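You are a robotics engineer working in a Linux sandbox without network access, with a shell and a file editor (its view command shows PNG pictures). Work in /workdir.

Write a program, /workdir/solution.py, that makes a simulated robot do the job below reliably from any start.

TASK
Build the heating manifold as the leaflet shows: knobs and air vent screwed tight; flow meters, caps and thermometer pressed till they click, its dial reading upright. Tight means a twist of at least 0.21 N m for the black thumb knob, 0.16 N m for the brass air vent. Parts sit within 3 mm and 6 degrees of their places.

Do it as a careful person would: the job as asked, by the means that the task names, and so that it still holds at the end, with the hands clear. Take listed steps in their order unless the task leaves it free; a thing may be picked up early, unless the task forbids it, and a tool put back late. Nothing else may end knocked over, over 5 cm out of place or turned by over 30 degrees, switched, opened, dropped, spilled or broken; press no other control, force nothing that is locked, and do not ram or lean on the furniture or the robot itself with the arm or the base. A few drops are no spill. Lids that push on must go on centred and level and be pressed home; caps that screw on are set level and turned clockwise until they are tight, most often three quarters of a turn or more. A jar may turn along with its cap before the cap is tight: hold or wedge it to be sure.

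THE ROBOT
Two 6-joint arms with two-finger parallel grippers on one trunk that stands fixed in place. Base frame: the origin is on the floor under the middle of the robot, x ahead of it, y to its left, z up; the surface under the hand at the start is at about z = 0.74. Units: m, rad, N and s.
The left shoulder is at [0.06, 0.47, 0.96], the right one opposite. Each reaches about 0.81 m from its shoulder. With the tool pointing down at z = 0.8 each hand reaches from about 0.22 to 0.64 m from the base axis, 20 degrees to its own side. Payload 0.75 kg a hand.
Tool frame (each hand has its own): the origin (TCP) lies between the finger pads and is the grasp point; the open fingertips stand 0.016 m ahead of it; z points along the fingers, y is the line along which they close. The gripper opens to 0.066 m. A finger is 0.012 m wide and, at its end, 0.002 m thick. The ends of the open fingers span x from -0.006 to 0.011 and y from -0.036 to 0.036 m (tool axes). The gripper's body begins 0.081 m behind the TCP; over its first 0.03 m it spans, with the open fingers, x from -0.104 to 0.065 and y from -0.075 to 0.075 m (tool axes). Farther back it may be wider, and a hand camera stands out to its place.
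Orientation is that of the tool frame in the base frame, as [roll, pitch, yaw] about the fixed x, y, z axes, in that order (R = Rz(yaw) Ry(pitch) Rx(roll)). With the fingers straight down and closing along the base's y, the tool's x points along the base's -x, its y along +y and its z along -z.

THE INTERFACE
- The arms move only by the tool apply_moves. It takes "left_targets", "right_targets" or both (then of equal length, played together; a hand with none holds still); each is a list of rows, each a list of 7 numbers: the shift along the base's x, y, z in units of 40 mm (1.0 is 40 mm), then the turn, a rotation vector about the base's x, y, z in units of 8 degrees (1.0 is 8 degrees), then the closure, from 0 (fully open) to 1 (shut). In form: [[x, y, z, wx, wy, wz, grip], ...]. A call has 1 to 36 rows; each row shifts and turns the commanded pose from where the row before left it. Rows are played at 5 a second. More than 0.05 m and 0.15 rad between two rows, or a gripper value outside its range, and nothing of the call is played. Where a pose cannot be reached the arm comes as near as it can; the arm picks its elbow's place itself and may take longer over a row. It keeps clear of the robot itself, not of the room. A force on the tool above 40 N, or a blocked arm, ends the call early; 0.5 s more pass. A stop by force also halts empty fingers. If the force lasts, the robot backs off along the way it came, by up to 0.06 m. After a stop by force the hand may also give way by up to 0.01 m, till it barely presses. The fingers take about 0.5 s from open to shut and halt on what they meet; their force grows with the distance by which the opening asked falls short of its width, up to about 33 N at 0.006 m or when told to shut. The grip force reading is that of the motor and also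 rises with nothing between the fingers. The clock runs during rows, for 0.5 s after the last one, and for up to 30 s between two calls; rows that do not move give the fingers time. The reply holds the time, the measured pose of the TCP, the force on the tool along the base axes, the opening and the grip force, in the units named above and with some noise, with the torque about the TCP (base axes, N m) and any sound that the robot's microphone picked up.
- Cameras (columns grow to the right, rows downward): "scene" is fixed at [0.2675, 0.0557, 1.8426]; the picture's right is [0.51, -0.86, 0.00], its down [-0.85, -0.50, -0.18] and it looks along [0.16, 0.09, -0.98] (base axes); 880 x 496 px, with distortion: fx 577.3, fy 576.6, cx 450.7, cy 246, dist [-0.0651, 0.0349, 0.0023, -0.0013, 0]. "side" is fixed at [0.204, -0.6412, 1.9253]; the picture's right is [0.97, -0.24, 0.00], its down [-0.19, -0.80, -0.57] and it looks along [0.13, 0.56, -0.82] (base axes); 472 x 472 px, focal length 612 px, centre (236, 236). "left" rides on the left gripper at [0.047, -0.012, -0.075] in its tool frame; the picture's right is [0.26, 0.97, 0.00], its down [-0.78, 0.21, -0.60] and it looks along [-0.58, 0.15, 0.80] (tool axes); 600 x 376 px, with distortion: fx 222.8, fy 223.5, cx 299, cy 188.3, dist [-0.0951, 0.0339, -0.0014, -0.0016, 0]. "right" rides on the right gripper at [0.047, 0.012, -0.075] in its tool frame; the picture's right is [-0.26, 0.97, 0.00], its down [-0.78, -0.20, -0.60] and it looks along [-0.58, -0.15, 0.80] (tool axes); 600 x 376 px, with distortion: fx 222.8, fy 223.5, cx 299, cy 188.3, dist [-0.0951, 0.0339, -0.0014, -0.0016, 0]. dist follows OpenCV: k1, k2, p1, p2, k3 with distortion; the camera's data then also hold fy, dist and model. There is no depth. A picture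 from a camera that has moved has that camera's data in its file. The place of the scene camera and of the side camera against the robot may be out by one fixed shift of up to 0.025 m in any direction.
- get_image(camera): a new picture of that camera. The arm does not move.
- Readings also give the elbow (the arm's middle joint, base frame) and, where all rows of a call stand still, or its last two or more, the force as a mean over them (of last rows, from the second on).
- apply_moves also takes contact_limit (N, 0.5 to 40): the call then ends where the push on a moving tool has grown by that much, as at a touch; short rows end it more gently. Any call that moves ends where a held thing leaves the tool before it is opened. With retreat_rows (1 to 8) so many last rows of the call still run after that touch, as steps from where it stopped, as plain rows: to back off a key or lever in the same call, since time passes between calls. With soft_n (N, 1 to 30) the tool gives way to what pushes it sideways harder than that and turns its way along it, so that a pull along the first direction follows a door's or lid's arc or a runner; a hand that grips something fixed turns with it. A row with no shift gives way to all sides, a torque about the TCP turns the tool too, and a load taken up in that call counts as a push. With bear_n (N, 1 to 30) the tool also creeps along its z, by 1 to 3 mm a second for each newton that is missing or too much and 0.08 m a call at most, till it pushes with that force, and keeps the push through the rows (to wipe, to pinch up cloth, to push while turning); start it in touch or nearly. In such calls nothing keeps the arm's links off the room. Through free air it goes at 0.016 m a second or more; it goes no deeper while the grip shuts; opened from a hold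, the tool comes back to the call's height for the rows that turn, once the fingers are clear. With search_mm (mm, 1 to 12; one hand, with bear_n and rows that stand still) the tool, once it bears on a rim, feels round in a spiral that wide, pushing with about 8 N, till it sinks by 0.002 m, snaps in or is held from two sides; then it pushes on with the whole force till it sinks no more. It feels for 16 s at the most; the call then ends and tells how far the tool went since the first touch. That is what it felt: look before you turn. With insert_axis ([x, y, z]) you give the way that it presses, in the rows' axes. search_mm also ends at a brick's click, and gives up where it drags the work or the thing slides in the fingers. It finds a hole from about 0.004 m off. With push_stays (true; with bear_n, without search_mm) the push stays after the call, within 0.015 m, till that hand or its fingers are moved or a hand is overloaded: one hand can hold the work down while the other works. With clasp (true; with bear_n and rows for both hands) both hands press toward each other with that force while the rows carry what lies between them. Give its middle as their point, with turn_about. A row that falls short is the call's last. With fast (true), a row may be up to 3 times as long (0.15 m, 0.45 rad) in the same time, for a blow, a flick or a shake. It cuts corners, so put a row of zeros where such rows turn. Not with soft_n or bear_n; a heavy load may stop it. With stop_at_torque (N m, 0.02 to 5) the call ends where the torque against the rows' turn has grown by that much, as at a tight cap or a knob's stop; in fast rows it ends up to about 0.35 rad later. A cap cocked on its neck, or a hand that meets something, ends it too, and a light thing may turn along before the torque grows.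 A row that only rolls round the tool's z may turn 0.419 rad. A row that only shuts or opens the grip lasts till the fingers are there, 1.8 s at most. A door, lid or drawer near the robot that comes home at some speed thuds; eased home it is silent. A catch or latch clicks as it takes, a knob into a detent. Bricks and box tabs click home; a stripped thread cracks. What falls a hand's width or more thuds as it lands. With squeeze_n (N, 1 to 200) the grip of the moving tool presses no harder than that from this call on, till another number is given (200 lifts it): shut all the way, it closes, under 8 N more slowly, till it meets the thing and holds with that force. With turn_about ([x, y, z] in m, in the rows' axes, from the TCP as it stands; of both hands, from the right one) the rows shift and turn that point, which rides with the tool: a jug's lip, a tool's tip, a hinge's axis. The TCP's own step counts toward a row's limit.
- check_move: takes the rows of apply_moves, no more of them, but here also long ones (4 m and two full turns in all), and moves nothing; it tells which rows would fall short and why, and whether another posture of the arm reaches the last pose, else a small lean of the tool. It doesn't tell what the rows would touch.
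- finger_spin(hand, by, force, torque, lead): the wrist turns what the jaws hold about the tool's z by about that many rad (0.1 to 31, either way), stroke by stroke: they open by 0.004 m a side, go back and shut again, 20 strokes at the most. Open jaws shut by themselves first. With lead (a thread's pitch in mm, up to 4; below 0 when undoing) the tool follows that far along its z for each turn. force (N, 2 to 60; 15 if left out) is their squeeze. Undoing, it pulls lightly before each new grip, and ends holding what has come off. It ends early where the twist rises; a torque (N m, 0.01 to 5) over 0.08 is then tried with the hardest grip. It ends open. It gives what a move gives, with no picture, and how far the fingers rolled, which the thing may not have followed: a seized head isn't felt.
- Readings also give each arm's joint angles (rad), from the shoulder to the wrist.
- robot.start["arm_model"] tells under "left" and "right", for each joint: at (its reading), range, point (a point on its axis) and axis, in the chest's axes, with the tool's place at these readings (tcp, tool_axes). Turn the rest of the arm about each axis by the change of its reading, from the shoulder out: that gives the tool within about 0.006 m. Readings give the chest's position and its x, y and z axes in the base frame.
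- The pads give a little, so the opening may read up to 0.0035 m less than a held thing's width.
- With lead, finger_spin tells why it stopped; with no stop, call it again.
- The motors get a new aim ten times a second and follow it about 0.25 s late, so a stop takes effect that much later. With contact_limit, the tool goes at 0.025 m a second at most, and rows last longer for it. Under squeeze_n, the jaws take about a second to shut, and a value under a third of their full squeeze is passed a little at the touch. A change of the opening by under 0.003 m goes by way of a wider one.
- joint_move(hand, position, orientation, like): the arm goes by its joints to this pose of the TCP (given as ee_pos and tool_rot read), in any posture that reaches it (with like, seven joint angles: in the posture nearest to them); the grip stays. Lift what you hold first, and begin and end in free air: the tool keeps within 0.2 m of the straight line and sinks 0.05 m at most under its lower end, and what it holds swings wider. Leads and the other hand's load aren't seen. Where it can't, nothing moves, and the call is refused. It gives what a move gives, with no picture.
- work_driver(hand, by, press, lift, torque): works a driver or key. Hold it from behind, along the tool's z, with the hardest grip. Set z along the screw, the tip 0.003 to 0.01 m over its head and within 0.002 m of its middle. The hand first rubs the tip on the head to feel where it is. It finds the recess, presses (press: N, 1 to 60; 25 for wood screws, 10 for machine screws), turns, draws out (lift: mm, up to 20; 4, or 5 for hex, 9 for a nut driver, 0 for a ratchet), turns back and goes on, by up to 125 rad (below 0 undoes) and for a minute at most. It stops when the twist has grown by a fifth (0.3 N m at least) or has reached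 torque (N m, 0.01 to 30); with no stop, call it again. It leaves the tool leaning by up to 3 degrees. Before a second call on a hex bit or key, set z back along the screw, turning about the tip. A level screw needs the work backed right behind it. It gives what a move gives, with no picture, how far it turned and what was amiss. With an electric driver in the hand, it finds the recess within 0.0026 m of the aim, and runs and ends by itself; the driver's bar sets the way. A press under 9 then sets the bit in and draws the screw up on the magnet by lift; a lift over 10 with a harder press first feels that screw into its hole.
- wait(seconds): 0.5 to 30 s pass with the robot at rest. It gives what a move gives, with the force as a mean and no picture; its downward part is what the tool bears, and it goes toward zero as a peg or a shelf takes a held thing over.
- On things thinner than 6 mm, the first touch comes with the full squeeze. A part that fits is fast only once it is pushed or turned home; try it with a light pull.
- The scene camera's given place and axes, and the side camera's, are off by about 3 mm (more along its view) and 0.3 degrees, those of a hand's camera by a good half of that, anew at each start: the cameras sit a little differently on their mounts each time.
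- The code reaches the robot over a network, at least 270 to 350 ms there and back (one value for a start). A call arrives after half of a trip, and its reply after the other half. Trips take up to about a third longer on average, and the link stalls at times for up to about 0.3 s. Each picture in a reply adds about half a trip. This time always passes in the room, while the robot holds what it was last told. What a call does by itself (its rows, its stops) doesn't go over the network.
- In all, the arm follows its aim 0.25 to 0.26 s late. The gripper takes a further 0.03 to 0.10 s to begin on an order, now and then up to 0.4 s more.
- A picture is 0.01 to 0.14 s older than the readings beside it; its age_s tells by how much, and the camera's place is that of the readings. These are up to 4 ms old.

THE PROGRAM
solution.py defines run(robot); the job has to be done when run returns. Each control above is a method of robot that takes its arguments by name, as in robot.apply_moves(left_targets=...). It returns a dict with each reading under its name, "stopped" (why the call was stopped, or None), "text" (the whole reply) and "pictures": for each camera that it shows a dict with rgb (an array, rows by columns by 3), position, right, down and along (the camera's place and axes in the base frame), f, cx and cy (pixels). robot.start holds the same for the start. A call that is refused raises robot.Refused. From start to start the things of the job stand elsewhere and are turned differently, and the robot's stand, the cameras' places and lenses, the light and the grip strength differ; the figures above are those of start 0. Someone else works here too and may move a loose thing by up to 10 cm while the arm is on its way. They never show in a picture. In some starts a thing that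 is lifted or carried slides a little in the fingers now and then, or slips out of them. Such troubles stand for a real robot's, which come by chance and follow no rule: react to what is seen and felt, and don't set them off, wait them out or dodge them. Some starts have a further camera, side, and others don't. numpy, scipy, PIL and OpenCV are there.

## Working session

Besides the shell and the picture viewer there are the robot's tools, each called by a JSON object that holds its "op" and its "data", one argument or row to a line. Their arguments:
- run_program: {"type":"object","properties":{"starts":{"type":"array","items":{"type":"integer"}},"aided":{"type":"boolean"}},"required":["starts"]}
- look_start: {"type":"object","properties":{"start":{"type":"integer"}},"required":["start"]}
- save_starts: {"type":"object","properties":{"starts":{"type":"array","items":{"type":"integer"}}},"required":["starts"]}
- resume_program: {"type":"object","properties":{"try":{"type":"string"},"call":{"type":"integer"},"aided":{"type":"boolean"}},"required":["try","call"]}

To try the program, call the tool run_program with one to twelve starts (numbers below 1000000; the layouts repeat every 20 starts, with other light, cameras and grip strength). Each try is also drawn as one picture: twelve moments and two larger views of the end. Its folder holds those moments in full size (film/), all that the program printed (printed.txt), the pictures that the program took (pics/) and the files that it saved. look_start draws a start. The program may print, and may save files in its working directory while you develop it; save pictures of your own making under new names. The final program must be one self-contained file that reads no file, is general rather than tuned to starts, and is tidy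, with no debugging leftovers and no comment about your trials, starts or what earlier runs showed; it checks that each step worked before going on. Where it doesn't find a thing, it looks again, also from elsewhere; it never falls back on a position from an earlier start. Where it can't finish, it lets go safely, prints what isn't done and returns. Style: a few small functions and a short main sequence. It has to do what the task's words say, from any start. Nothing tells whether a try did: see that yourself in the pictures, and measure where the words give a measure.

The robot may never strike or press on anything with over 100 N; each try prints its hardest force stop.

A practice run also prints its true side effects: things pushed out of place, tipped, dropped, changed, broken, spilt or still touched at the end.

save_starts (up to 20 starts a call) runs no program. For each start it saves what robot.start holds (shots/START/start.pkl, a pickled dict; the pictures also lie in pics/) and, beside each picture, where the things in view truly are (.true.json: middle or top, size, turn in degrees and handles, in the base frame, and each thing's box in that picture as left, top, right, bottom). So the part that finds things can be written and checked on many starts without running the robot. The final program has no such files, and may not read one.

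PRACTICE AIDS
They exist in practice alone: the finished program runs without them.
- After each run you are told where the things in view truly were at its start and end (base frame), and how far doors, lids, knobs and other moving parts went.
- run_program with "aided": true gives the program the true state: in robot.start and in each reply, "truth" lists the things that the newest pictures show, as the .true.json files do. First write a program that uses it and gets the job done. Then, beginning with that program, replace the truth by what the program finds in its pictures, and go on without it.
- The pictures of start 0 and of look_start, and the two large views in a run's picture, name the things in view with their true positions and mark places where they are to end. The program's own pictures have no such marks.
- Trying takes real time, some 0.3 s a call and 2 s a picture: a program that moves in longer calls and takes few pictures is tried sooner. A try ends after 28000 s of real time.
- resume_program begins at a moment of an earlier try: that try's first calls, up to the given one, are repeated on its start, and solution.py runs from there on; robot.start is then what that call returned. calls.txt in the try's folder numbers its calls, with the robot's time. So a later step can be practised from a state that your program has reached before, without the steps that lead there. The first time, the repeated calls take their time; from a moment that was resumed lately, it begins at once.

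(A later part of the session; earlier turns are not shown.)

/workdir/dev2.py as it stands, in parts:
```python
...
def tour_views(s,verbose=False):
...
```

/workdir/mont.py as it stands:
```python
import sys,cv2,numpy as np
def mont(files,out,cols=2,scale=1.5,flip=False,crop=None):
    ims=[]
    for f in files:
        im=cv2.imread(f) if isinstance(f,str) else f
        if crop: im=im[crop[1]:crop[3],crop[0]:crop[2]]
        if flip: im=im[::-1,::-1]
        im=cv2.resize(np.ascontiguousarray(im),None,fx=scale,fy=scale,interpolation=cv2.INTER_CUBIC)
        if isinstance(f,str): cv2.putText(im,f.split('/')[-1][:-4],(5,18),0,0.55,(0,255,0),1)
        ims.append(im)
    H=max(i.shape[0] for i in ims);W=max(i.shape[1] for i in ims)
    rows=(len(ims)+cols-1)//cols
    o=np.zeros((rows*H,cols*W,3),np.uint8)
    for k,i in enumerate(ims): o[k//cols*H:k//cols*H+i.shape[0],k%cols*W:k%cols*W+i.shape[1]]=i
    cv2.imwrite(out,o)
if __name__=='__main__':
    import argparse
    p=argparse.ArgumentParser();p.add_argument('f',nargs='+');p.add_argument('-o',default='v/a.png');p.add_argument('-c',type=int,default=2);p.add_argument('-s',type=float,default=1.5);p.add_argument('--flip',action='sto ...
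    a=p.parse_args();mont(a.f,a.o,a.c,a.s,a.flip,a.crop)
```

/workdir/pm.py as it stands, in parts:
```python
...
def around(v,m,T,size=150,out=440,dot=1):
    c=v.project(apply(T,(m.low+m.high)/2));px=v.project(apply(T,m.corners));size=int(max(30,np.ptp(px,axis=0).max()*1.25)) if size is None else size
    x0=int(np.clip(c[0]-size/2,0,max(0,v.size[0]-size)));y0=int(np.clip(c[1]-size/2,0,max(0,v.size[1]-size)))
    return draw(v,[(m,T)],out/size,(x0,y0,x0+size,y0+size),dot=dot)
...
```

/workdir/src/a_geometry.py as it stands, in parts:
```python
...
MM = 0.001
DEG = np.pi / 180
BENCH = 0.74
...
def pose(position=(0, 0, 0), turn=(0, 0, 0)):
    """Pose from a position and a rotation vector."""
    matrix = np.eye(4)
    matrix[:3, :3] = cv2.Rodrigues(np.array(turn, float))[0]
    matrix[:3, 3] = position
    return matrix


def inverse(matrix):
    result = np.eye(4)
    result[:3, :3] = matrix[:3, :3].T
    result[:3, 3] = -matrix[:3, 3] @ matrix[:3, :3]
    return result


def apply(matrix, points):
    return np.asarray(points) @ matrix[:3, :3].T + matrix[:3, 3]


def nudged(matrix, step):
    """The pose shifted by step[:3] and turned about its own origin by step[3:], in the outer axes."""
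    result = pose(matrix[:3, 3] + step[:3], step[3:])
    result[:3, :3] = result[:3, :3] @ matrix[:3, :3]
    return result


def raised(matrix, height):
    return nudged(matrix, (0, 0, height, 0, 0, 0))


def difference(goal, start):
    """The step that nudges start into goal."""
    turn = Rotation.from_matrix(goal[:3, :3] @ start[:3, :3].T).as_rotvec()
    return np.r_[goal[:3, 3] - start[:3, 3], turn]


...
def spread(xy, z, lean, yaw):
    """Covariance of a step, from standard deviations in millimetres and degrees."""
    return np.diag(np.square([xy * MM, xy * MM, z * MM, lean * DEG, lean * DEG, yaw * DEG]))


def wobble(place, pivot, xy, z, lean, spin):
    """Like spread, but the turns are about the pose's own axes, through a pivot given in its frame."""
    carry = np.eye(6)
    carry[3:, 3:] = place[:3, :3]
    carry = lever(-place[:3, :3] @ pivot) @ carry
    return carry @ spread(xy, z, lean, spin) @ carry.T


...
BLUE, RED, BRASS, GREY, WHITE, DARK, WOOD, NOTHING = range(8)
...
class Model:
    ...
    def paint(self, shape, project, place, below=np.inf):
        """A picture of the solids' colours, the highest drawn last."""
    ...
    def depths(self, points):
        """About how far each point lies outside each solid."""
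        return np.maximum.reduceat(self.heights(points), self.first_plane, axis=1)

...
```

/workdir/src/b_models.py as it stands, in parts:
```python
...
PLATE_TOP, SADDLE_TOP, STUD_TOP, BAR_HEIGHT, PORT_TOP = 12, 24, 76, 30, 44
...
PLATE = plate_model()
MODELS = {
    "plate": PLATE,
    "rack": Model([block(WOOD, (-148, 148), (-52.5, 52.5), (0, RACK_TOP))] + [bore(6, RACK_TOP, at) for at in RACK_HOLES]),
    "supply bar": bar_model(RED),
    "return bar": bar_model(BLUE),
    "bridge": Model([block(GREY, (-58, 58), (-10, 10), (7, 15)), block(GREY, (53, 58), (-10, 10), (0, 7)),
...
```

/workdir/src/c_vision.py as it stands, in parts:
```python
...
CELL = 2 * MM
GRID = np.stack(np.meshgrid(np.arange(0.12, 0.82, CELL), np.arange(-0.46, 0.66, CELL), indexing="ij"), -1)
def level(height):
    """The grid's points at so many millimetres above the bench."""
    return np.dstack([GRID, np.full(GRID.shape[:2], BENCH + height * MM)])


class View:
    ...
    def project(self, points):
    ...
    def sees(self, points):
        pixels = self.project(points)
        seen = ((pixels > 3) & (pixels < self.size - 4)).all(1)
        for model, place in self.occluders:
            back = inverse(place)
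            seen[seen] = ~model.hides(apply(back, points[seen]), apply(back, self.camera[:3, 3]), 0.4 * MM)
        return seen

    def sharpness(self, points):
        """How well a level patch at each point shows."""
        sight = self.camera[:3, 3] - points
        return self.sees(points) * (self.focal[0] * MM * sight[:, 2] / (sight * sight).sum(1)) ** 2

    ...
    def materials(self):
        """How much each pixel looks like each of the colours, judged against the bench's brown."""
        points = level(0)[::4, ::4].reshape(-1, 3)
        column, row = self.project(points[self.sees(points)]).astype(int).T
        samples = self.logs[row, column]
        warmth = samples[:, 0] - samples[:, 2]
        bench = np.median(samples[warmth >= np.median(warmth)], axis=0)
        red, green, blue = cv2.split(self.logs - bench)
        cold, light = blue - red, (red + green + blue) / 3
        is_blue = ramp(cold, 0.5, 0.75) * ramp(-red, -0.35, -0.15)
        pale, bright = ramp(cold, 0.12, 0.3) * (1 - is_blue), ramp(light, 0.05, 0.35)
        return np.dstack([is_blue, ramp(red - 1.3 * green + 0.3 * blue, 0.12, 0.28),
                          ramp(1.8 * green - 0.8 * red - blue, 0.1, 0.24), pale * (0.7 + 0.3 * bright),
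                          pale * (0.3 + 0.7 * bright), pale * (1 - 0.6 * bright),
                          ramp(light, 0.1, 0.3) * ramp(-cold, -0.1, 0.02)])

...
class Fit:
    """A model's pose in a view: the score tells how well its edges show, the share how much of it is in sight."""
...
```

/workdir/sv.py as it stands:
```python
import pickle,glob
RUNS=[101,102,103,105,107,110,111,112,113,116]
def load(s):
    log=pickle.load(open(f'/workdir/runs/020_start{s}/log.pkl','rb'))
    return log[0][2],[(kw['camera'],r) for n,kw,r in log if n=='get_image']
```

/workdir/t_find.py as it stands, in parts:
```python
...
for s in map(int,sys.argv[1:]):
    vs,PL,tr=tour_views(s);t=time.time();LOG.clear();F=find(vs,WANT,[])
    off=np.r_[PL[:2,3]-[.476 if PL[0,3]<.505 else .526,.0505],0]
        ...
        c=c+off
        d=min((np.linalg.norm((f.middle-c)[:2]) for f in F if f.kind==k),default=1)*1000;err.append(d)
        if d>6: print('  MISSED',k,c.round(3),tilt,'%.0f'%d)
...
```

```bash
cd /workdir; cat > src/e_world.py <<'E'


# ---------------------------------------------------------------- finding things

# For each kind: the ways it may rest, each as its lean in degrees and the height at which it shows best.
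RESTS = {
    "plate": [(0, 14)], "rack": [(0, 18.5)], "supply bar": [(0, 31)], "return bar": [(0, 31)],
    "bridge": [(0, 15.5)], "knob": [(0, 15)], "vent": [(0, 42), (90, 15)],
    "flow meter": [(0, 48), (95, 12), (55, 25)], "insert": [(0, 18), (76, 12)], "cap": [(0, 25), (90, 15)],
    "thermometer": [(0, 33.6), (61, 18)],
}
BASES, BARS = ("plate", "rack"), ("supply bar", "return bar")
ROUND = ("knob", "vent", "flow meter", "insert", "cap", "thermometer")


def stencils(canvas, reach):
    """For each colour of a painted model, weights that count it inside the model and against it around."""
    inside = (canvas != NOTHING).astype(np.uint8)
    ring = cv2.dilate(inside, None, iterations=reach) - cv2.dilate(inside, None)
    areas = np.bincount(canvas.ravel(), minlength=NOTHING)[:NOTHING]
    for colour in np.flatnonzero(areas):
        share = np.sqrt(areas[colour]) / np.sqrt(areas).sum()
        yield colour, np.float32(share * ((canvas == colour) / areas[colour] - 0.7 * ring / max(ring.sum(), 1)))


class Thing:
    """Something on the bench, with its pose and how surely it was seen there."""

    def __init__(self, kind, place):
        self.kind, self.place, self.model, self.score = kind, place, MODELS[kind], 0.0

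    @property
    def middle(self):
        return apply(self.place, self.model.middle)

    @property
    def upright(self):
        return self.place[2, 2] > np.cos(12 * DEG)

    def clashes(self, other):
        def inside(a, b):
            return (b.model.depths(apply(inverse(b.place) @ a.place, a.model.core)) < 0).any()
        return np.linalg.norm(self.middle - other.middle) < 0.3 and (inside(self, other) or inside(other, self))

    def colours_in(self, view, place):
        """How well the picture's colours agree with the model's."""
        canvas = self.model.paint(view.rgb.shape[:2], view.project, place)
        agreement = sum((stencil * view.materials[..., colour]).sum() for colour, stencil in stencils(canvas, 5))
        if self.kind in BARS:
            spots = np.array([[(x, end * y, BAR_HEIGHT) for x in range(-10, 11, 2) for end in (1, -1)] for y in (104, 111)])
            logs = cv2.remap(view.logs, np.float32(view.project(apply(place, spots * MM))), None, cv2.INTER_LINEAR)
            redness = np.mean((logs[0] - logs[1]) @ (1, 0, -1))
            agreement += 0.3 * np.tanh(5 * redness) * (1 if self.kind == "supply bar" else -1)
        return agreement

    def examine(self, views, doubt):
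        """Fits the model in the views that show it best; each one narrows down the pose for the next."""
        core = apply(self.place, self.model.core[::7])
        worth = np.array([view.sharpness(core).mean() * view.sees(core).mean() ** 2 for view in views])
        noise, marks = spread(1.5, 1.5, 0.4, 0.3), []
        for index in np.argsort(-worth)[:4]:
            if worth[index] < 0.12 * worth.max() + 1e-3:
                break
            fit = Fit(views[index], self.model, self.place, doubt + noise)
            marks.append((fit.score, self.colours_in(views[index], fit.place), np.sqrt(worth[index])))
            if fit.score > 0.35:
                self.place = nudged(self.place, doubt @ np.linalg.solve(doubt + noise, difference(fit.place, self.place)))
                weight = fit.information @ np.linalg.inv(np.eye(6) + noise @ fit.information)
                doubt = doubt @ np.linalg.inv(np.eye(6) + weight @ doubt)
        if marks:
            marks = np.array(marks)
            self.edges, self.colours = np.average(marks[:, :2], 0, marks[:, 2])
            self.marks = marks
            self.score = self.edges * (0.5 + 0.7 * self.colours)
        return self


def resting(model, lean, yaw):
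    """The pose of a model that rests on the plane z = 0 with its middle over the origin."""
    place = pose(turn=(0, 0, yaw)) @ pose(turn=(0, lean * DEG, 0))
    place[:3, 3] = -np.r_[apply(place, model.middle)[:2], apply(place, model.corners)[:, 2].min()]
    return place


def layer(views, height):
    """The colours that show at this height over the bench, as a mean over the views."""
    points, total, weights = level(height), 0, 1e-4
    coarse = points[2::5, 2::5]
    for view in views:
        weight = view.sharpness(coarse.reshape(-1, 3)).reshape(coarse.shape[:2]).astype(np.float32)
        weight = cv2.resize(cv2.erode(weight, None), points.shape[1::-1])[..., None]
        total = total + weight * cv2.remap(view.materials, view.project(points).astype(np.float32), None, cv2.INTER_LINEAR)
        weights = weights + weight
    return total / weights


def on_grid(points):
    return (points[..., 1::-1] - GRID[0, 0, ::-1]) / CELL


def surroundings(view, plate):
    """The cells taken by large pale things that are not of the job: leaflets, cardboard, the robot, the wall."""
    pale = (layer([view], 0)[..., GREY] > 0.3) & (PLATE.paint(GRID.shape[:2], on_grid, plate) == NOTHING)
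    pale = cv2.morphologyEx(pale.astype(np.uint8), cv2.MORPH_CLOSE, None, iterations=4)
    return cv2.dilate(cv2.erode(pale, None, iterations=20), None, iterations=22) > 0


def proposals(views, kind, lean, height, foreign):
    """Things of this kind that may rest on the bench, the likeliest first."""
    model, colours = MODELS[kind], cv2.split(layer(views, height))
    size = np.ptp(model.corners, axis=0).max()
    count, half = 1 if kind in ROUND and lean in (0, 180) else int(12 + 240 * size), int(0.6 * size / CELL) + 6
    places = [resting(model, lean, yaw) for yaw in np.arange(count) * 2 * np.pi / count]
    best, which = np.zeros(GRID.shape[:2], np.float32), np.zeros(GRID.shape[:2], int)
    for index, place in enumerate(places):
        canvas = model.paint((2 * half + 1,) * 2, lambda points: points[:, 1::-1] / CELL + half, place,
                             height * MM if count == 1 else np.inf)
        score = sum(cv2.filter2D(colours[colour], -1, stencil) for colour, stencil in stencils(canvas, 4))
        which[score > best], best = index, np.maximum(best, score)
    peaks = np.argwhere((best > 0.12) & (best == cv2.dilate(best, None, iterations=4)))
    for i, j in peaks[np.argsort(-(best * (1 - 0.6 * foreign))[tuple(peaks.T)])]:
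        thing = Thing(kind, pose((*GRID[i, j], BENCH)) @ places[which[i, j]])
        thing.like = best[i, j]
        yield thing


def support(things, point):
    """How high the things reach at this place on the bench."""
    column = np.c_[np.tile(point[:2], (60, 1)), BENCH + np.arange(60) * 2 * MM]
    inside = [(thing.model.depths(apply(inverse(thing.place), column)) < 1e-4).any(1) for thing in things]
    return column[np.any(inside + [column[:, 2] == BENCH], axis=0), 2].max() - BENCH


def candidates(views, kind, count, known, foreign):
    """The likeliest things of this kind beside the known ones, each examined."""
    bases = [thing for thing in known if thing.kind in BASES]
    for lean, height in RESTS[kind]:
        free = (thing for thing in proposals(views, kind, lean, height, foreign)
                if not any(thing.clashes(other) for other in known if other not in bases))
        for thing in itertools.islice(free, count + 4):
            lift = support(bases, thing.middle) * (kind in ROUND or kind == "bridge")
            thing.place = raised(thing.place, 0.6 * lift)
            doubt = wobble(thing.place, thing.model.middle, 3.5, 6 if lift else 2 if lean else 0.3, 8 if lean else 0.3,
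                           0 if kind in ROUND else 2.5)
            thing.lean = lean
            yield thing.examine(views, doubt)


def find(views, wanted, known, foreign):
    """As many of the wanted kinds as the views show, beside the known things."""
    found = []
    for stage in (BASES, BARS, ("bridge",) + ROUND):
        seen = [thing for kind in stage if kind in wanted
                for thing in candidates(views, kind, wanted.count(kind), known + found, foreign)]
        LOG.extend(seen)
        for thing in sorted(seen, key=lambda thing: -thing.score):
            missing = wanted.count(thing.kind) - sum(other.kind == thing.kind for other in found)
            if thing.score > 0.3 and missing and not any(thing.clashes(other) for other in found if other.kind not in BASES):
                found.append(thing)
    return found
LOG=[]
E
sed -i 's/F=find(vs,WANT,\[\])/F=find(vs,WANT,[],surroundings(vs[0],PL))/; s/d=min((np.linalg.norm((f.middle-c)\[:2\])/d=min((np.linalg.norm(((f.place[:3,3] if "bar" in k else f.middle)-c)[:2])/; s/if d>6/if d>7/' t_find.py
(python3 t_find.py 101 102 103 105 107 > /tmp/o1 2>&1 &  python3 t_find.py 110 111 112 113 116 > /tmp/o2 2>&1; wait); cat /tmp/o1 /tmp/o2
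```

```text
start 101 21 of 22 69 s
  MISSED flow meter [0.21  0.257 0.769] 0 198
  err [  1   2   1   2   1   3   1   1   3   2 198   1   2   4   2   4]
  low ok: flow m 0.51(0.29 0.57 0.55) insert 0.54(0.81 0.57 0.63) insert 0.55(0.87 0.56 0.68) return 0.56(0.38 0.62 0.58)
  free rej: rack 0.44(0.44 0.52 0.49)[0.42 0.29] bridge 0.26(0.45 0.32 0.46)[0.43 0.63] bridge 0.26(0.46 0.32 0.43)[0.27 0.62]
  rivals: | insert 0.54(0.81 0.57 0.63) vs rack 0.45(0.44 0.53 0.49) | return 0.56(0.38 0.62 0.58) vs supply 0.39(0.33 0.60 0.21) | insert 0.55(0.87 0.56 0.68) vs insert/76 0.37(0.59 0.38 0.67)
start 102 20 of 22 62 s
  MISSED flow meter [0.425 0.403 0.769] 0 215
  MISSED flow meter [0.396 0.23  0.769] 0 63
  err [  0   1   1   1   1   0   1   2   1   1 215   3   2   1  63   1]
  low ok: flow m 0.47(0.31 0.52 0.58) insert 0.54(0.77 0.57 0.62) flow m 0.56(0.33 0.59 0.64) return 0.56(0.50 0.59 0.65)
  free rej: rack 0.59(0.36 0.75 0.40)[0.38 0.31] bridge 0.37(0.40 0.45 0.48)[ 0.47 -0.06] bridge 0.28(0.42 0.35 0.41)[0.26 0.65]
  rivals: | insert 0.54(0.77 0.57 0.62) vs insert/76 0.47(0.60 0.49 0.65) | return 0.56(0.50 0.59 0.65) vs supply 0.42(0.43 0.58 0.32) | cap 0.75(0.70 0.68 0.88) vs cap/90 0.54(0.64 0.51 0.80)
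start 103 22 of 22 63 s
  err [1 1 1 1 3 4 1 4 2 2 3 4 3 4 3 1]
  low ok: flow m 0.49(0.33 0.58 0.48) vent 0.49(0.36 0.58 0.50) cap 0.54(0.88 0.53 0.73) flow m 0.56(0.36 0.61 0.61)
  free rej: thermo 0.27(0.46 0.36 0.37)[ 0.35 -0.36] bridge 0.27(0.42 0.34 0.41)[ 0.59 -0.04] bridge 0.26(0.40 0.33 0.39)[ 0.6  -0.02]
  rivals: | flow m 0.49(0.33 0.58 0.48) vs rack 0.42(0.32 0.55 0.36) | return 0.57(0.43 0.65 0.53) vs supply 0.48(0.37 0.63 0.37) | cap 0.54(0.88 0.53 0.73) vs cap/90 0.40(0.70 0.43 0.59)
start 105 20 of 22 57 s
  MISSED return bar [ 0.248 -0.027  0.762] 0 1000
  MISSED bridge [ 0.233 -0.256  0.747] 0 292
  err [   1 1000    0  292    1    1    2    0    2    1    1    1    2    1
    3    2]
  low ok: flow m 0.45(0.30 0.50 0.59) flow m 0.51(0.35 0.57 0.56) insert 0.54(0.78 0.55 0.68) insert 0.54(0.82 0.55 0.70)
  free rej: thermo 0.59(0.63 0.64 0.61)[0.24 0.09] insert 0.50(0.39 0.73 0.26)[ 0.28 -0.11] thermo/61 0.47(0.59 0.53 0.56)[0.24 0.07]
  rivals: | flow m 0.51(0.35 0.57 0.56) vs rack 0.39(0.27 0.53 0.33) | insert 0.59(0.83 0.58 0.72) vs insert/76 0.44(0.58 0.43 0.77) | insert 0.54(0.78 0.55 0.68) vs insert/76 0.37(0.58 0.38 0.67)
start 107 21 of 22 57 s
  MISSED flow meter [0.233 0.206 0.769] 0 216
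  err [  1   3   0   0   1   2   0   2   1   1 216   1   1   0   1   2]
  low ok: knob 0.34(0.47 0.43 0.42) flow m 0.49(0.28 0.56 0.56) insert 0.53(0.77 0.57 0.61) insert 0.57(0.85 0.58 0.71)
  free rej: rack 0.41(0.37 0.52 0.41)[0.47 0.28] rack 0.40(0.39 0.50 0.41)[0.44 0.28] rack 0.37(0.26 0.52 0.30)[0.36 0.28]
  rivals: | insert 0.53(0.77 0.57 0.61) vs insert/76 0.41(0.57 0.43 0.64) | return 0.60(0.48 0.62 0.66) vs supply 0.41(0.42 0.61 0.25) | insert 0.62(0.82 0.66 0.64) vs insert/76 0.43(0.64 0.44 0.67)
start 110 21 of 22 60 s
  MISSED flow meter [0.221 0.408 0.769] 0 29
  err [ 1  2  1  2  1  1  1  1  1  1  2  2 29  0  1  1]
  low ok: insert 0.44(0.81 0.49 0.58) flow m 0.49(0.43 0.50 0.67) insert 0.49(0.81 0.50 0.68) flow m 0.52(0.38 0.55 0.62)
  free rej: bridge 0.34(0.47 0.38 0.56)[0.64 0.14] rack 0.28(0.17 0.42 0.23)[0.28 0.3 ] bridge 0.26(0.44 0.32 0.44)[0.27 0.63]
  rivals: | insert 0.44(0.81 0.49 0.58) vs insert/76 0.31(0.59 0.33 0.63) | insert 0.49(0.81 0.50 0.68) vs insert/76 0.35(0.66 0.35 0.70) | cap 0.71(0.81 0.64 0.86) vs cap/90 0.55(0.83 0.52 0.81)
start 111 21 of 22 60 s
  err [1 2 1 1 2 2 1 3 2 1 1 2 3 2 2 3]
  low ok: return 0.48(0.44 0.52 0.62) insert 0.49(0.62 0.54 0.58) flow m 0.53(0.47 0.55 0.67) insert 0.53(0.81 0.54 0.71)
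  free rej: bridge 0.51(0.51 0.57 0.55)[ 0.71 -0.43] rack 0.44(0.35 0.57 0.40)[0.35 0.29] bridge 0.34(0.42 0.39 0.51)[ 0.49 -0.08]
  rivals: | insert 0.49(0.62 0.54 0.58) vs insert/76 0.42(0.44 0.46 0.56) | cap 0.58(0.83 0.54 0.84) vs cap/90 0.49(0.71 0.48 0.76) | insert 0.53(0.81 0.54 0.71) vs insert/76 0.42(0.67 0.42 0.72)
start 112 20 of 22 63 s
  MISSED return bar [0.257 0.052 0.762] 0 1000
  MISSED flow meter [0.239 0.223 0.769] 0 242
  err [   0 1000    2    2    2    2    2    1    2    2    1    2    0    1
  242    3]
  low ok: flow m/55 0.30(0.41 0.37 0.45) insert 0.50(0.78 0.54 0.62) cap 0.54(0.98 0.46 0.94) flow m 0.54(0.39 0.57 0.65)
  free rej: insert/76 0.37(0.49 0.43 0.51)[0.23 0.14] insert 0.37(0.65 0.42 0.54)[0.24 0.1 ] bridge 0.33(0.44 0.38 0.53)[0.69 0.13]
  rivals: | flow m/55 0.30(0.41 0.37 0.45) vs insert/76 0.29(0.27 0.36 0.42) | insert 0.50(0.78 0.54 0.62) vs insert/76 0.38(0.56 0.40 0.62) | insert 0.57(0.82 0.58 0.70) vs insert/76 0.38(0.65 0.38 0.71)
start 113 22 of 22 63 s
  err [0 1 1 1 4 3 2 1 1 0 1 0 3 1 4 2]
  low ok: flow m/55 0.32(0.35 0.41 0.42) flow m 0.56(0.32 0.62 0.58) flow m 0.57(0.32 0.64 0.55) return 0.58(0.44 0.66 0.54)
  free rej: bridge 0.30(0.48 0.35 0.51)[ 0.39 -0.36] bridge 0.30(0.52 0.35 0.50)[ 0.37 -0.36] cap/90 0.27(0.49 0.32 0.47)[0.49 0.19]
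  rivals: | flow m/55 0.32(0.35 0.41 0.42) vs insert 0.30(0.28 0.45 0.21) | return 0.58(0.44 0.66 0.54) vs supply 0.50(0.38 0.64 0.41) | insert 0.58(0.67 0.60 0.65) vs rack 0.46(0.45 0.52 0.53)
start 116 22 of 22 56 s
  err [1 1 1 0 1 2 1 1 2 0 4 1 3 0 4 2]
  low ok: insert/76 0.52(0.61 0.53 0.68) flow m 0.59(0.46 0.61 0.66) cap 0.59(0.90 0.53 0.90) return 0.60(0.44 0.62 0.65)
  free rej: bridge 0.36(0.41 0.42 0.51)[ 0.46 -0.07] bridge 0.28(0.42 0.35 0.45)[0.47 0.64] flow m/95 0.27(0.32 0.35 0.40)[0.5  0.19]
  rivals: | insert/76 0.52(0.61 0.53 0.68) vs rack 0.47(0.44 0.54 0.53) | insert 0.73(0.96 0.75 0.66) vs insert/76 0.62(0.65 0.61 0.74) | flow m/95 0.63(0.64 0.62 0.72) vs insert/76 0.50(0.69 0.54 0.61)
```

```bash
cd /workdir; cat > /tmp/a.py <<'E'
exec(open('dev2.py').read())
from mont import mont
ims=[]
for s in(105,112,102,113):
    vs,PL,tr=tour_views(s);fo=surroundings(vs[0],PL)
    pts=level(20);o=cv2.remap(vs[0].rgb,np.float32(vs[0].project(pts)),None,cv2.INTER_CUBIC)[...,::-1].copy()
    o[fo&~(cv2.erode(fo.astype(np.uint8),None)>0)]=(0,0,255)
    for k,T,sc in pickle.load(open(f'v/found{s}.pkl','rb')):
        m=(MODELS[k].paint(GRID.shape[:2],on_grid,T)!=NOTHING).astype(np.uint8);o[(cv2.dilate(m,None,iterations=2)-cv2.dilate(m,None))>0]=(0,255,0)
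    ims.append(o[::-1,::-1])
    c=layer(vs,48 if s in(102,113) else 31);col=np.array([(255,0,0),(0,0,255),(0,200,255),(0,90,0),(255,160,255),(0,0,0),(0,0,0)],float)
    ims.append(np.clip(c@col,0,255).astype(np.uint8)[::-1,::-1])
mont(ims,'v/a.png',2,1.3)
E
python3 - < /tmp/a.py
```

```text
(no output)
```

View /workdir/v/a.png

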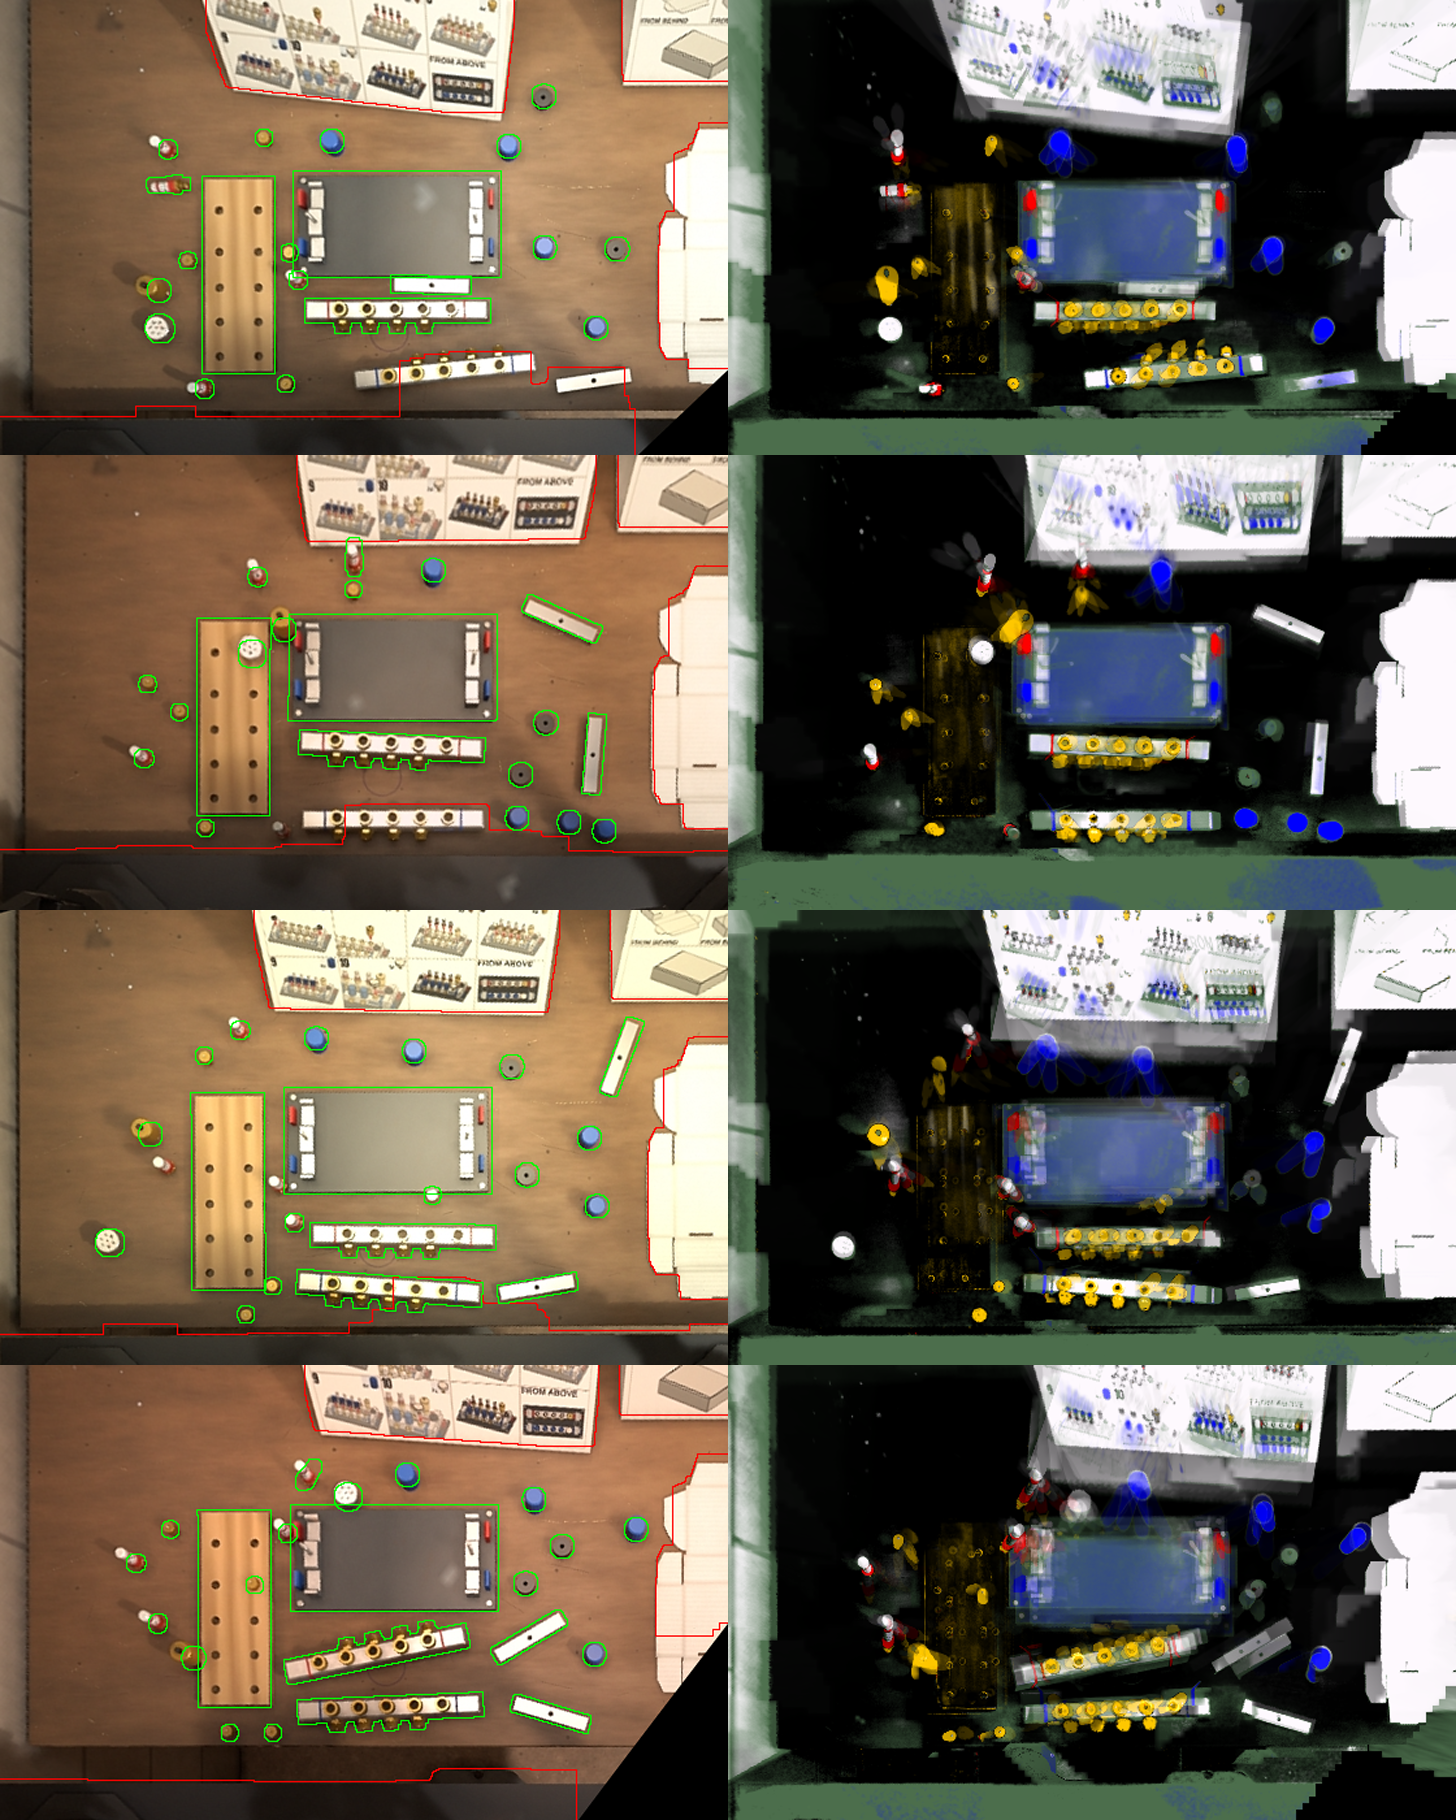

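```bash
cd /workdir; sed -i 's/is_blue = ramp(cold, 0.5, 0.75)/is_blue = ramp(cold, 0.58, 0.82)/' src/c_vision.py
sed -i 's/\[..., GREY\] > 0.3) \&/[..., GREY] > 0.62) \&/; s/"flow meter": \[(0, 48), (95, 12)/"flow meter": [(0, 48), (0, 24), (95, 12)/' src/e_world.py
(python3 t_find.py 101 102 103 105 107 > /tmp/o1 2>&1 &  python3 t_find.py 110 111 112 113 116 > /tmp/o2 2>&1; wait); cat /tmp/o1 /tmp/o2 | grep -v -e rivals -e err
```

```text
start 101 22 of 22 70 s
  low ok: flow m 0.40(0.17 0.57 0.29) flow m 0.51(0.29 0.58 0.56) insert 0.54(0.81 0.57 0.63) insert 0.55(0.87 0.56 0.68)
  free rej: rack 0.44(0.44 0.52 0.49)[0.42 0.29] bridge 0.26(0.45 0.32 0.46)[0.43 0.63] bridge 0.26(0.46 0.32 0.43)[0.27 0.62]
start 102 22 of 22 63 s
  low ok: flow m 0.45(0.28 0.50 0.58) flow m 0.47(0.32 0.52 0.59) insert 0.54(0.77 0.57 0.62) return 0.56(0.49 0.59 0.64)
  free rej: rack 0.59(0.36 0.75 0.40)[0.38 0.31] bridge 0.29(0.46 0.35 0.47)[ 0.53 -0.03] bridge 0.28(0.47 0.34 0.46)[0.53 0.16]
start 103 22 of 22 70 s
  low ok: flow m 0.49(0.33 0.58 0.48) vent 0.49(0.36 0.58 0.49) cap 0.52(0.88 0.53 0.69) return 0.57(0.43 0.65 0.53)
  free rej: thermo/61 0.30(0.46 0.42 0.31)[ 0.52 -0.35] bridge 0.28(0.47 0.34 0.46)[ 0.59 -0.04] thermo 0.28(0.54 0.34 0.45)[ 0.53 -0.35]
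start 105 22 of 22 65 s
  low ok: flow m 0.46(0.30 0.50 0.60) flow m 0.51(0.35 0.57 0.56) insert 0.54(0.78 0.55 0.68) insert 0.54(0.82 0.55 0.70)
  free rej: bridge 0.28(0.46 0.34 0.46)[ 0.54 -0.05] bridge 0.27(0.45 0.34 0.44)[0.54 0.14] bridge 0.24(0.45 0.30 0.44)[0.27 0.62]
start 107 21 of 22 63 s
  MISSED knob [ 0.276 -0.198  0.749] 0 402
  low ok: flow m 0.41(0.15 0.59 0.29) flow m 0.49(0.29 0.55 0.56) insert 0.53(0.77 0.57 0.61) insert 0.57(0.85 0.58 0.71)
  free rej: rack 0.41(0.37 0.52 0.41)[0.47 0.28] rack 0.40(0.39 0.50 0.41)[0.44 0.28] rack 0.37(0.26 0.52 0.30)[0.36 0.28]
start 110 21 of 22 65 s
  MISSED flow meter [0.221 0.408 0.769] 0 29
  low ok: insert 0.44(0.81 0.49 0.58) flow m 0.49(0.43 0.50 0.67) insert 0.49(0.81 0.50 0.68) flow m 0.52(0.34 0.56 0.61)
  free rej: bridge 0.34(0.47 0.38 0.56)[0.64 0.14] bridge 0.27(0.46 0.33 0.44)[ 0.53 -0.05] bridge 0.26(0.45 0.32 0.44)[0.53 0.15]
start 111 21 of 22 60 s
  low ok: return 0.48(0.43 0.52 0.62) insert 0.49(0.62 0.54 0.58) flow m 0.53(0.47 0.55 0.67) insert 0.53(0.81 0.54 0.71)
  free rej: bridge 0.51(0.51 0.57 0.55)[ 0.71 -0.43] rack 0.44(0.35 0.57 0.40)[0.35 0.29] bridge 0.29(0.46 0.35 0.47)[ 0.55 -0.05]
start 112 22 of 22 65 s
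  low ok: flow m 0.35(0.15 0.49 0.31) return 0.44(0.45 0.57 0.39) flow m 0.44(0.48 0.50 0.52) insert 0.50(0.78 0.54 0.62)
  free rej: bridge 0.33(0.44 0.38 0.53)[0.69 0.13] bridge 0.26(0.45 0.32 0.45)[ 0.56 -0.04] bridge 0.26(0.44 0.32 0.43)[0.52 0.64]
start 113 22 of 22 66 s
  low ok: flow m 0.57(0.32 0.64 0.55) return 0.58(0.43 0.66 0.55) insert 0.58(0.67 0.60 0.65) flow m 0.58(0.46 0.64 0.59)
  free rej: bridge 0.30(0.48 0.35 0.51)[ 0.39 -0.36] bridge 0.30(0.52 0.34 0.51)[ 0.37 -0.36] cap/90 0.26(0.46 0.32 0.43)[0.49 0.19]
start 116 22 of 22 64 s
  low ok: insert/76 0.52(0.61 0.53 0.68) cap 0.58(0.91 0.53 0.87) flow m 0.59(0.28 0.61 0.66) return 0.59(0.43 0.62 0.64)
  free rej: bridge 0.34(0.45 0.42 0.44)[0.38 0.15] bridge 0.29(0.44 0.36 0.44)[0.52 0.14] bridge 0.28(0.46 0.34 0.45)[ 0.52 -0.04]
```

```bash
cd /workdir; cat > t_show.py <<'E'
exec(open('dev2.py').read())
from mont import mont
import sys
ims=[]
for s in map(int,sys.argv[1:]):
    vs,PL,tr=tour_views(s);fo=surroundings(vs[0],PL)
    pts=level(20);o=cv2.remap(vs[0].rgb,np.float32(vs[0].project(pts)),None,cv2.INTER_CUBIC)[...,::-1].copy()
    o[fo&~(cv2.erode(fo.astype(np.uint8),None)>0)]=(0,0,255)
    for k,T,sc in pickle.load(open(f'v/found{s}.pkl','rb')):
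        m=(MODELS[k].paint(GRID.shape[:2],on_grid,T)!=NOTHING).astype(np.uint8);o[(cv2.dilate(m,None,iterations=2)-cv2.dilate(m,None))>0]=(0,255,0)
    ims.append(o[::-1,::-1])
    c=layer(vs,18);col=np.array([(255,0,0),(0,0,255),(0,200,255),(0,0,0),(255,60,255),(0,200,0),(0,0,0)],float)
    ims.append(np.clip(c@col,0,255).astype(np.uint8)[::-1,::-1])
mont(ims,'v/a.png',2,1.3)
E
python3 t_show.py 107 110 111
```

```text
(no output)
```

View /workdir/v/a.png

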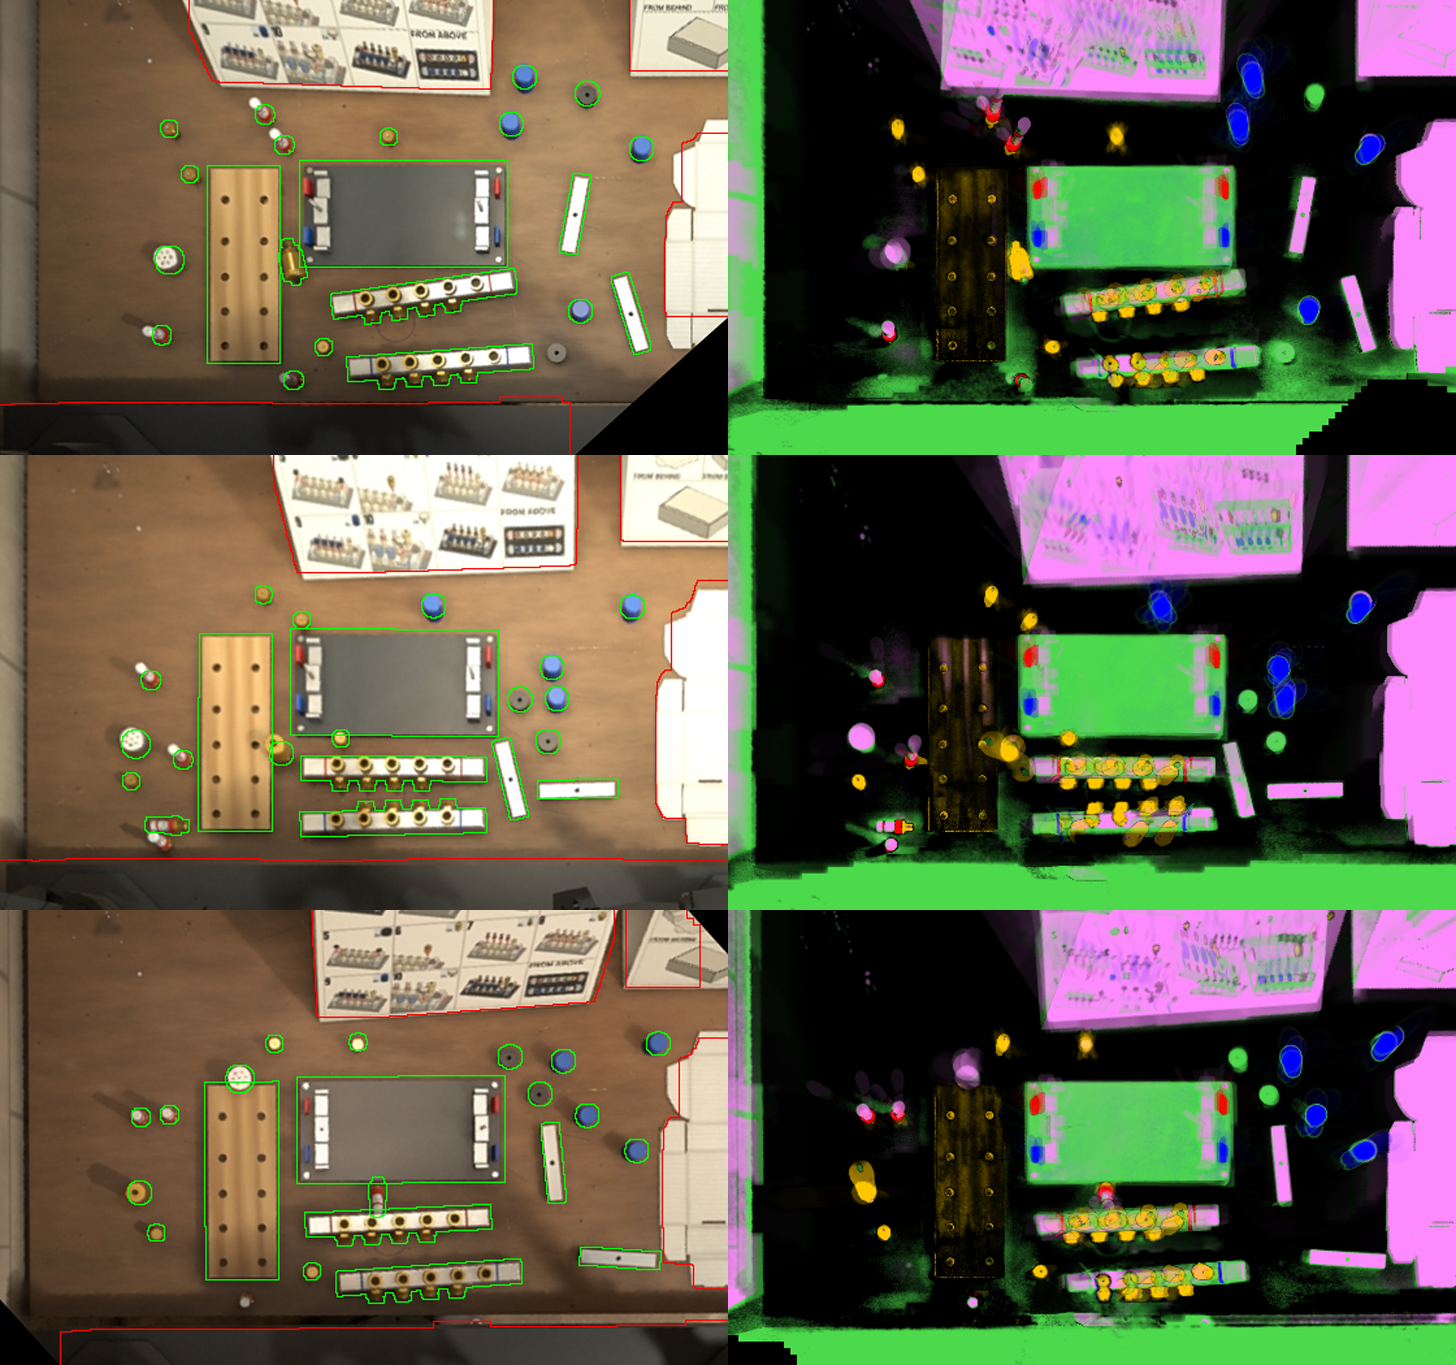

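```bash
cd /workdir; python3 - <<'E'
p='src/e_world.py';s=open(p).read()
s=s.replace('''            if worth[index] < 0.12 * worth.max() + 1e-3:
                break
''','''            if worth[index] < 0.12 * worth.max() + 1e-3 or marks and max(marks)[0] < 0.2 + 0.08 * len(marks):
                break
''')
s=s.replace("itertools.islice(free, count + 4)","itertools.islice(free, count + (8 if kind in ROUND and not lean else 3))")
s=s.replace('''    for stage in (BASES, BARS, ("bridge",) + ROUND):
''','''    for stage in (BASES, BARS, ("bridge",), ROUND):
        for thing in known + found:
            foreign = foreign | (thing.kind != "rack") & (thing.model.paint(GRID.shape[:2], on_grid, thing.place) != NOTHING)
''')
open(p,'w').write(s)
E
(python3 -m cProfile -s cumtime t_find.py 107 | head -45 | cut -c1-150 > /tmp/o1 2>&1 &  python3 t_find.py 110 111  > /tmp/o2 2>&1; wait); cat /tmp/o1 /tmp/o2 | grep -v -e rivals -e err
```

```text
start 107 22 of 22 56 s
  low ok: knob 0.34(0.48 0.43 0.42) flow m 0.41(0.15 0.59 0.29) flow m 0.49(0.29 0.55 0.56) insert 0.53(0.77 0.57 0.61)
  free rej: rack 0.41(0.37 0.52 0.41)[0.47 0.28] rack 0.40(0.39 0.50 0.41)[0.44 0.28] thermo 0.29(0.45 0.36 0.44)[ 0.3  -0.38]
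         4051250 function calls (4036439 primitive calls) in 63.602 seconds

   Ordered by: cumulative time

   ncalls  tottime  percall  cumtime  percall filename:lineno(function)
    382/1    0.032    0.000   63.603   63.603 {built-in method builtins.exec}
        1    0.004    0.004   63.603   63.603 t_find.py:1(<module>)
        1    0.006    0.006   55.932   55.932 <string>:827(find)
      139    0.003    0.000   55.880    0.402 <string>:812(candidates)
      288    0.008    0.000   30.311    0.105 <string>:405(__init__)
      128    0.023    0.000   29.447    0.230 <string>:734(examine)
      146    0.001    0.000   26.318    0.180 <string>:816(<genexpr>)
      186    0.215    0.001   26.230    0.141 <string>:786(proposals)
      288    3.184    0.011   20.877    0.072 <string>:412(search)
      896    0.182    0.000   18.635    0.021 {built-in method builtins.sum}
     2029    0.015    0.000   15.230    0.008 <string>:796(<genexpr>)
      725    6.747    0.009   15.070    0.021 <string>:372(strength)
     1523   14.790    0.010   14.790    0.010 {filter2D}
       19    0.615    0.032   10.213    0.538 <string>:763(layer)
      287    0.105    0.000    9.425    0.033 <string>:442(polish)
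     2161    1.121    0.001    8.026    0.004 <string>:344(__init__)
    20249    4.832    0.000    7.144    0.000 <string>:291(project)
     6731    1.770    0.000    5.861    0.001 <string>:173(hides)
        1    0.020    0.020    5.575    5.575 <string>:7(tour_views)
    78413    5.195    0.000    5.195    0.000 {method 'reduce' of 'numpy.ufunc' objects}
    20607    0.051    0.000    4.648    0.000 {method 'sum' of 'numpy.ndarray' objects}
    20607    0.038    0.000    4.597    0.000 _methods.py:49(_sum)
     5462    0.182    0.000    4.587    0.001 <string>:302(sees)
      262    0.005    0.000    3.518    0.013 <string>:723(colours_in)
      725    0.321    0.000    3.230    0.004 <string>:332(slope)
      844    0.949    0.001    3.219    0.004 <string>:726(<genexpr>)
     1753    0.090    0.000    3.019    0.002 <string>:310(sharpness)
     1435    0.256    0.000    2.632    0.002 <string>:389(offsets)
     2873    2.284    0.001    2.607    0.001 <string>:694(stencils)
    16835    2.391    0.000    2.391    0.000 {method 'reduceat' of 'numpy.ufunc' objects}
     1675    2.265    0.001    2.265    0.001 {remap}
     1488    1.944    0.001    2.059    0.001 _function_base_impl.py:994(gradient)
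     1435    0.493    0.000    2.036    0.001 <string>:380(profiles)
    16835    1.985    0.000    2.017    0.000 <string>:166(heights)
       13    0.000    0.000    1.939    0.149 <string>:602(find_fingers)
start 110 21 of 22 57 s
  MISSED flow meter [0.221 0.408 0.769] 0 29
  low ok: insert 0.44(0.81 0.49 0.58) flow m 0.49(0.43 0.50 0.67) insert 0.49(0.81 0.50 0.68) flow m 0.52(0.34 0.56 0.61)
  free rej: bridge 0.34(0.47 0.38 0.56)[0.64 0.14] bridge 0.26(0.44 0.32 0.44)[0.27 0.63] thermo/61 0.26(0.46 0.31 0.46)[ 0.65 -0.21]
start 111 21 of 22 34 s
  low ok: return 0.48(0.43 0.52 0.62) insert 0.49(0.62 0.54 0.58) flow m 0.53(0.47 0.55 0.67) insert 0.53(0.81 0.54 0.71)
  free rej: bridge 0.51(0.51 0.57 0.55)[ 0.71 -0.43] rack 0.44(0.35 0.57 0.40)[0.35 0.29] thermo 0.34(0.44 0.43 0.42)[ 0.71 -0.45]
```

```bash
cd /workdir; cat > /tmp/a.py <<'E'
exec(open('dev2.py').read())
from mont import mont
ims=[]
for s,c in((110,(.221,.408)),(111,(.203,.288))):
    vs,PL,tr=tour_views(s);fo=surroundings(vs[0],PL)
    for h in(48,24):
        for i,t in enumerate(proposals(vs,'flow meter',0,h,fo)):
            if np.linalg.norm(t.middle[:2]-c)<.02:
                print(s,h,i,t.middle.round(3),t.like,fo[tuple(on_grid(t.middle).astype(int)[::-1])]);t.examine(vs,spread(3.5,.3,.3,0));print(t.marks.round(2).tolist(),t.middle.round(3))
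    P=np.r_[c,.77]
    for v in vs:
        if v.sees(P[None])[0]:
            x,y=v.project(P).astype(int);ims.append(cv2.getRectSubPix(v.rgb,(70,70),(int(x),int(y)))[...,::-1])
mont(ims,'v/a.png',6,3)
E
python3 - < /tmp/a.py
```

```text
110 48 10 [0.22  0.408 0.769] 0.33952075 False
[[0.25, 0.44, 1.08]] [0.22  0.408 0.769]
111 48 6 [0.218 0.28  0.769] 0.31790206 False
[[0.39, 0.29, 0.43]] [0.218 0.28  0.769]
```

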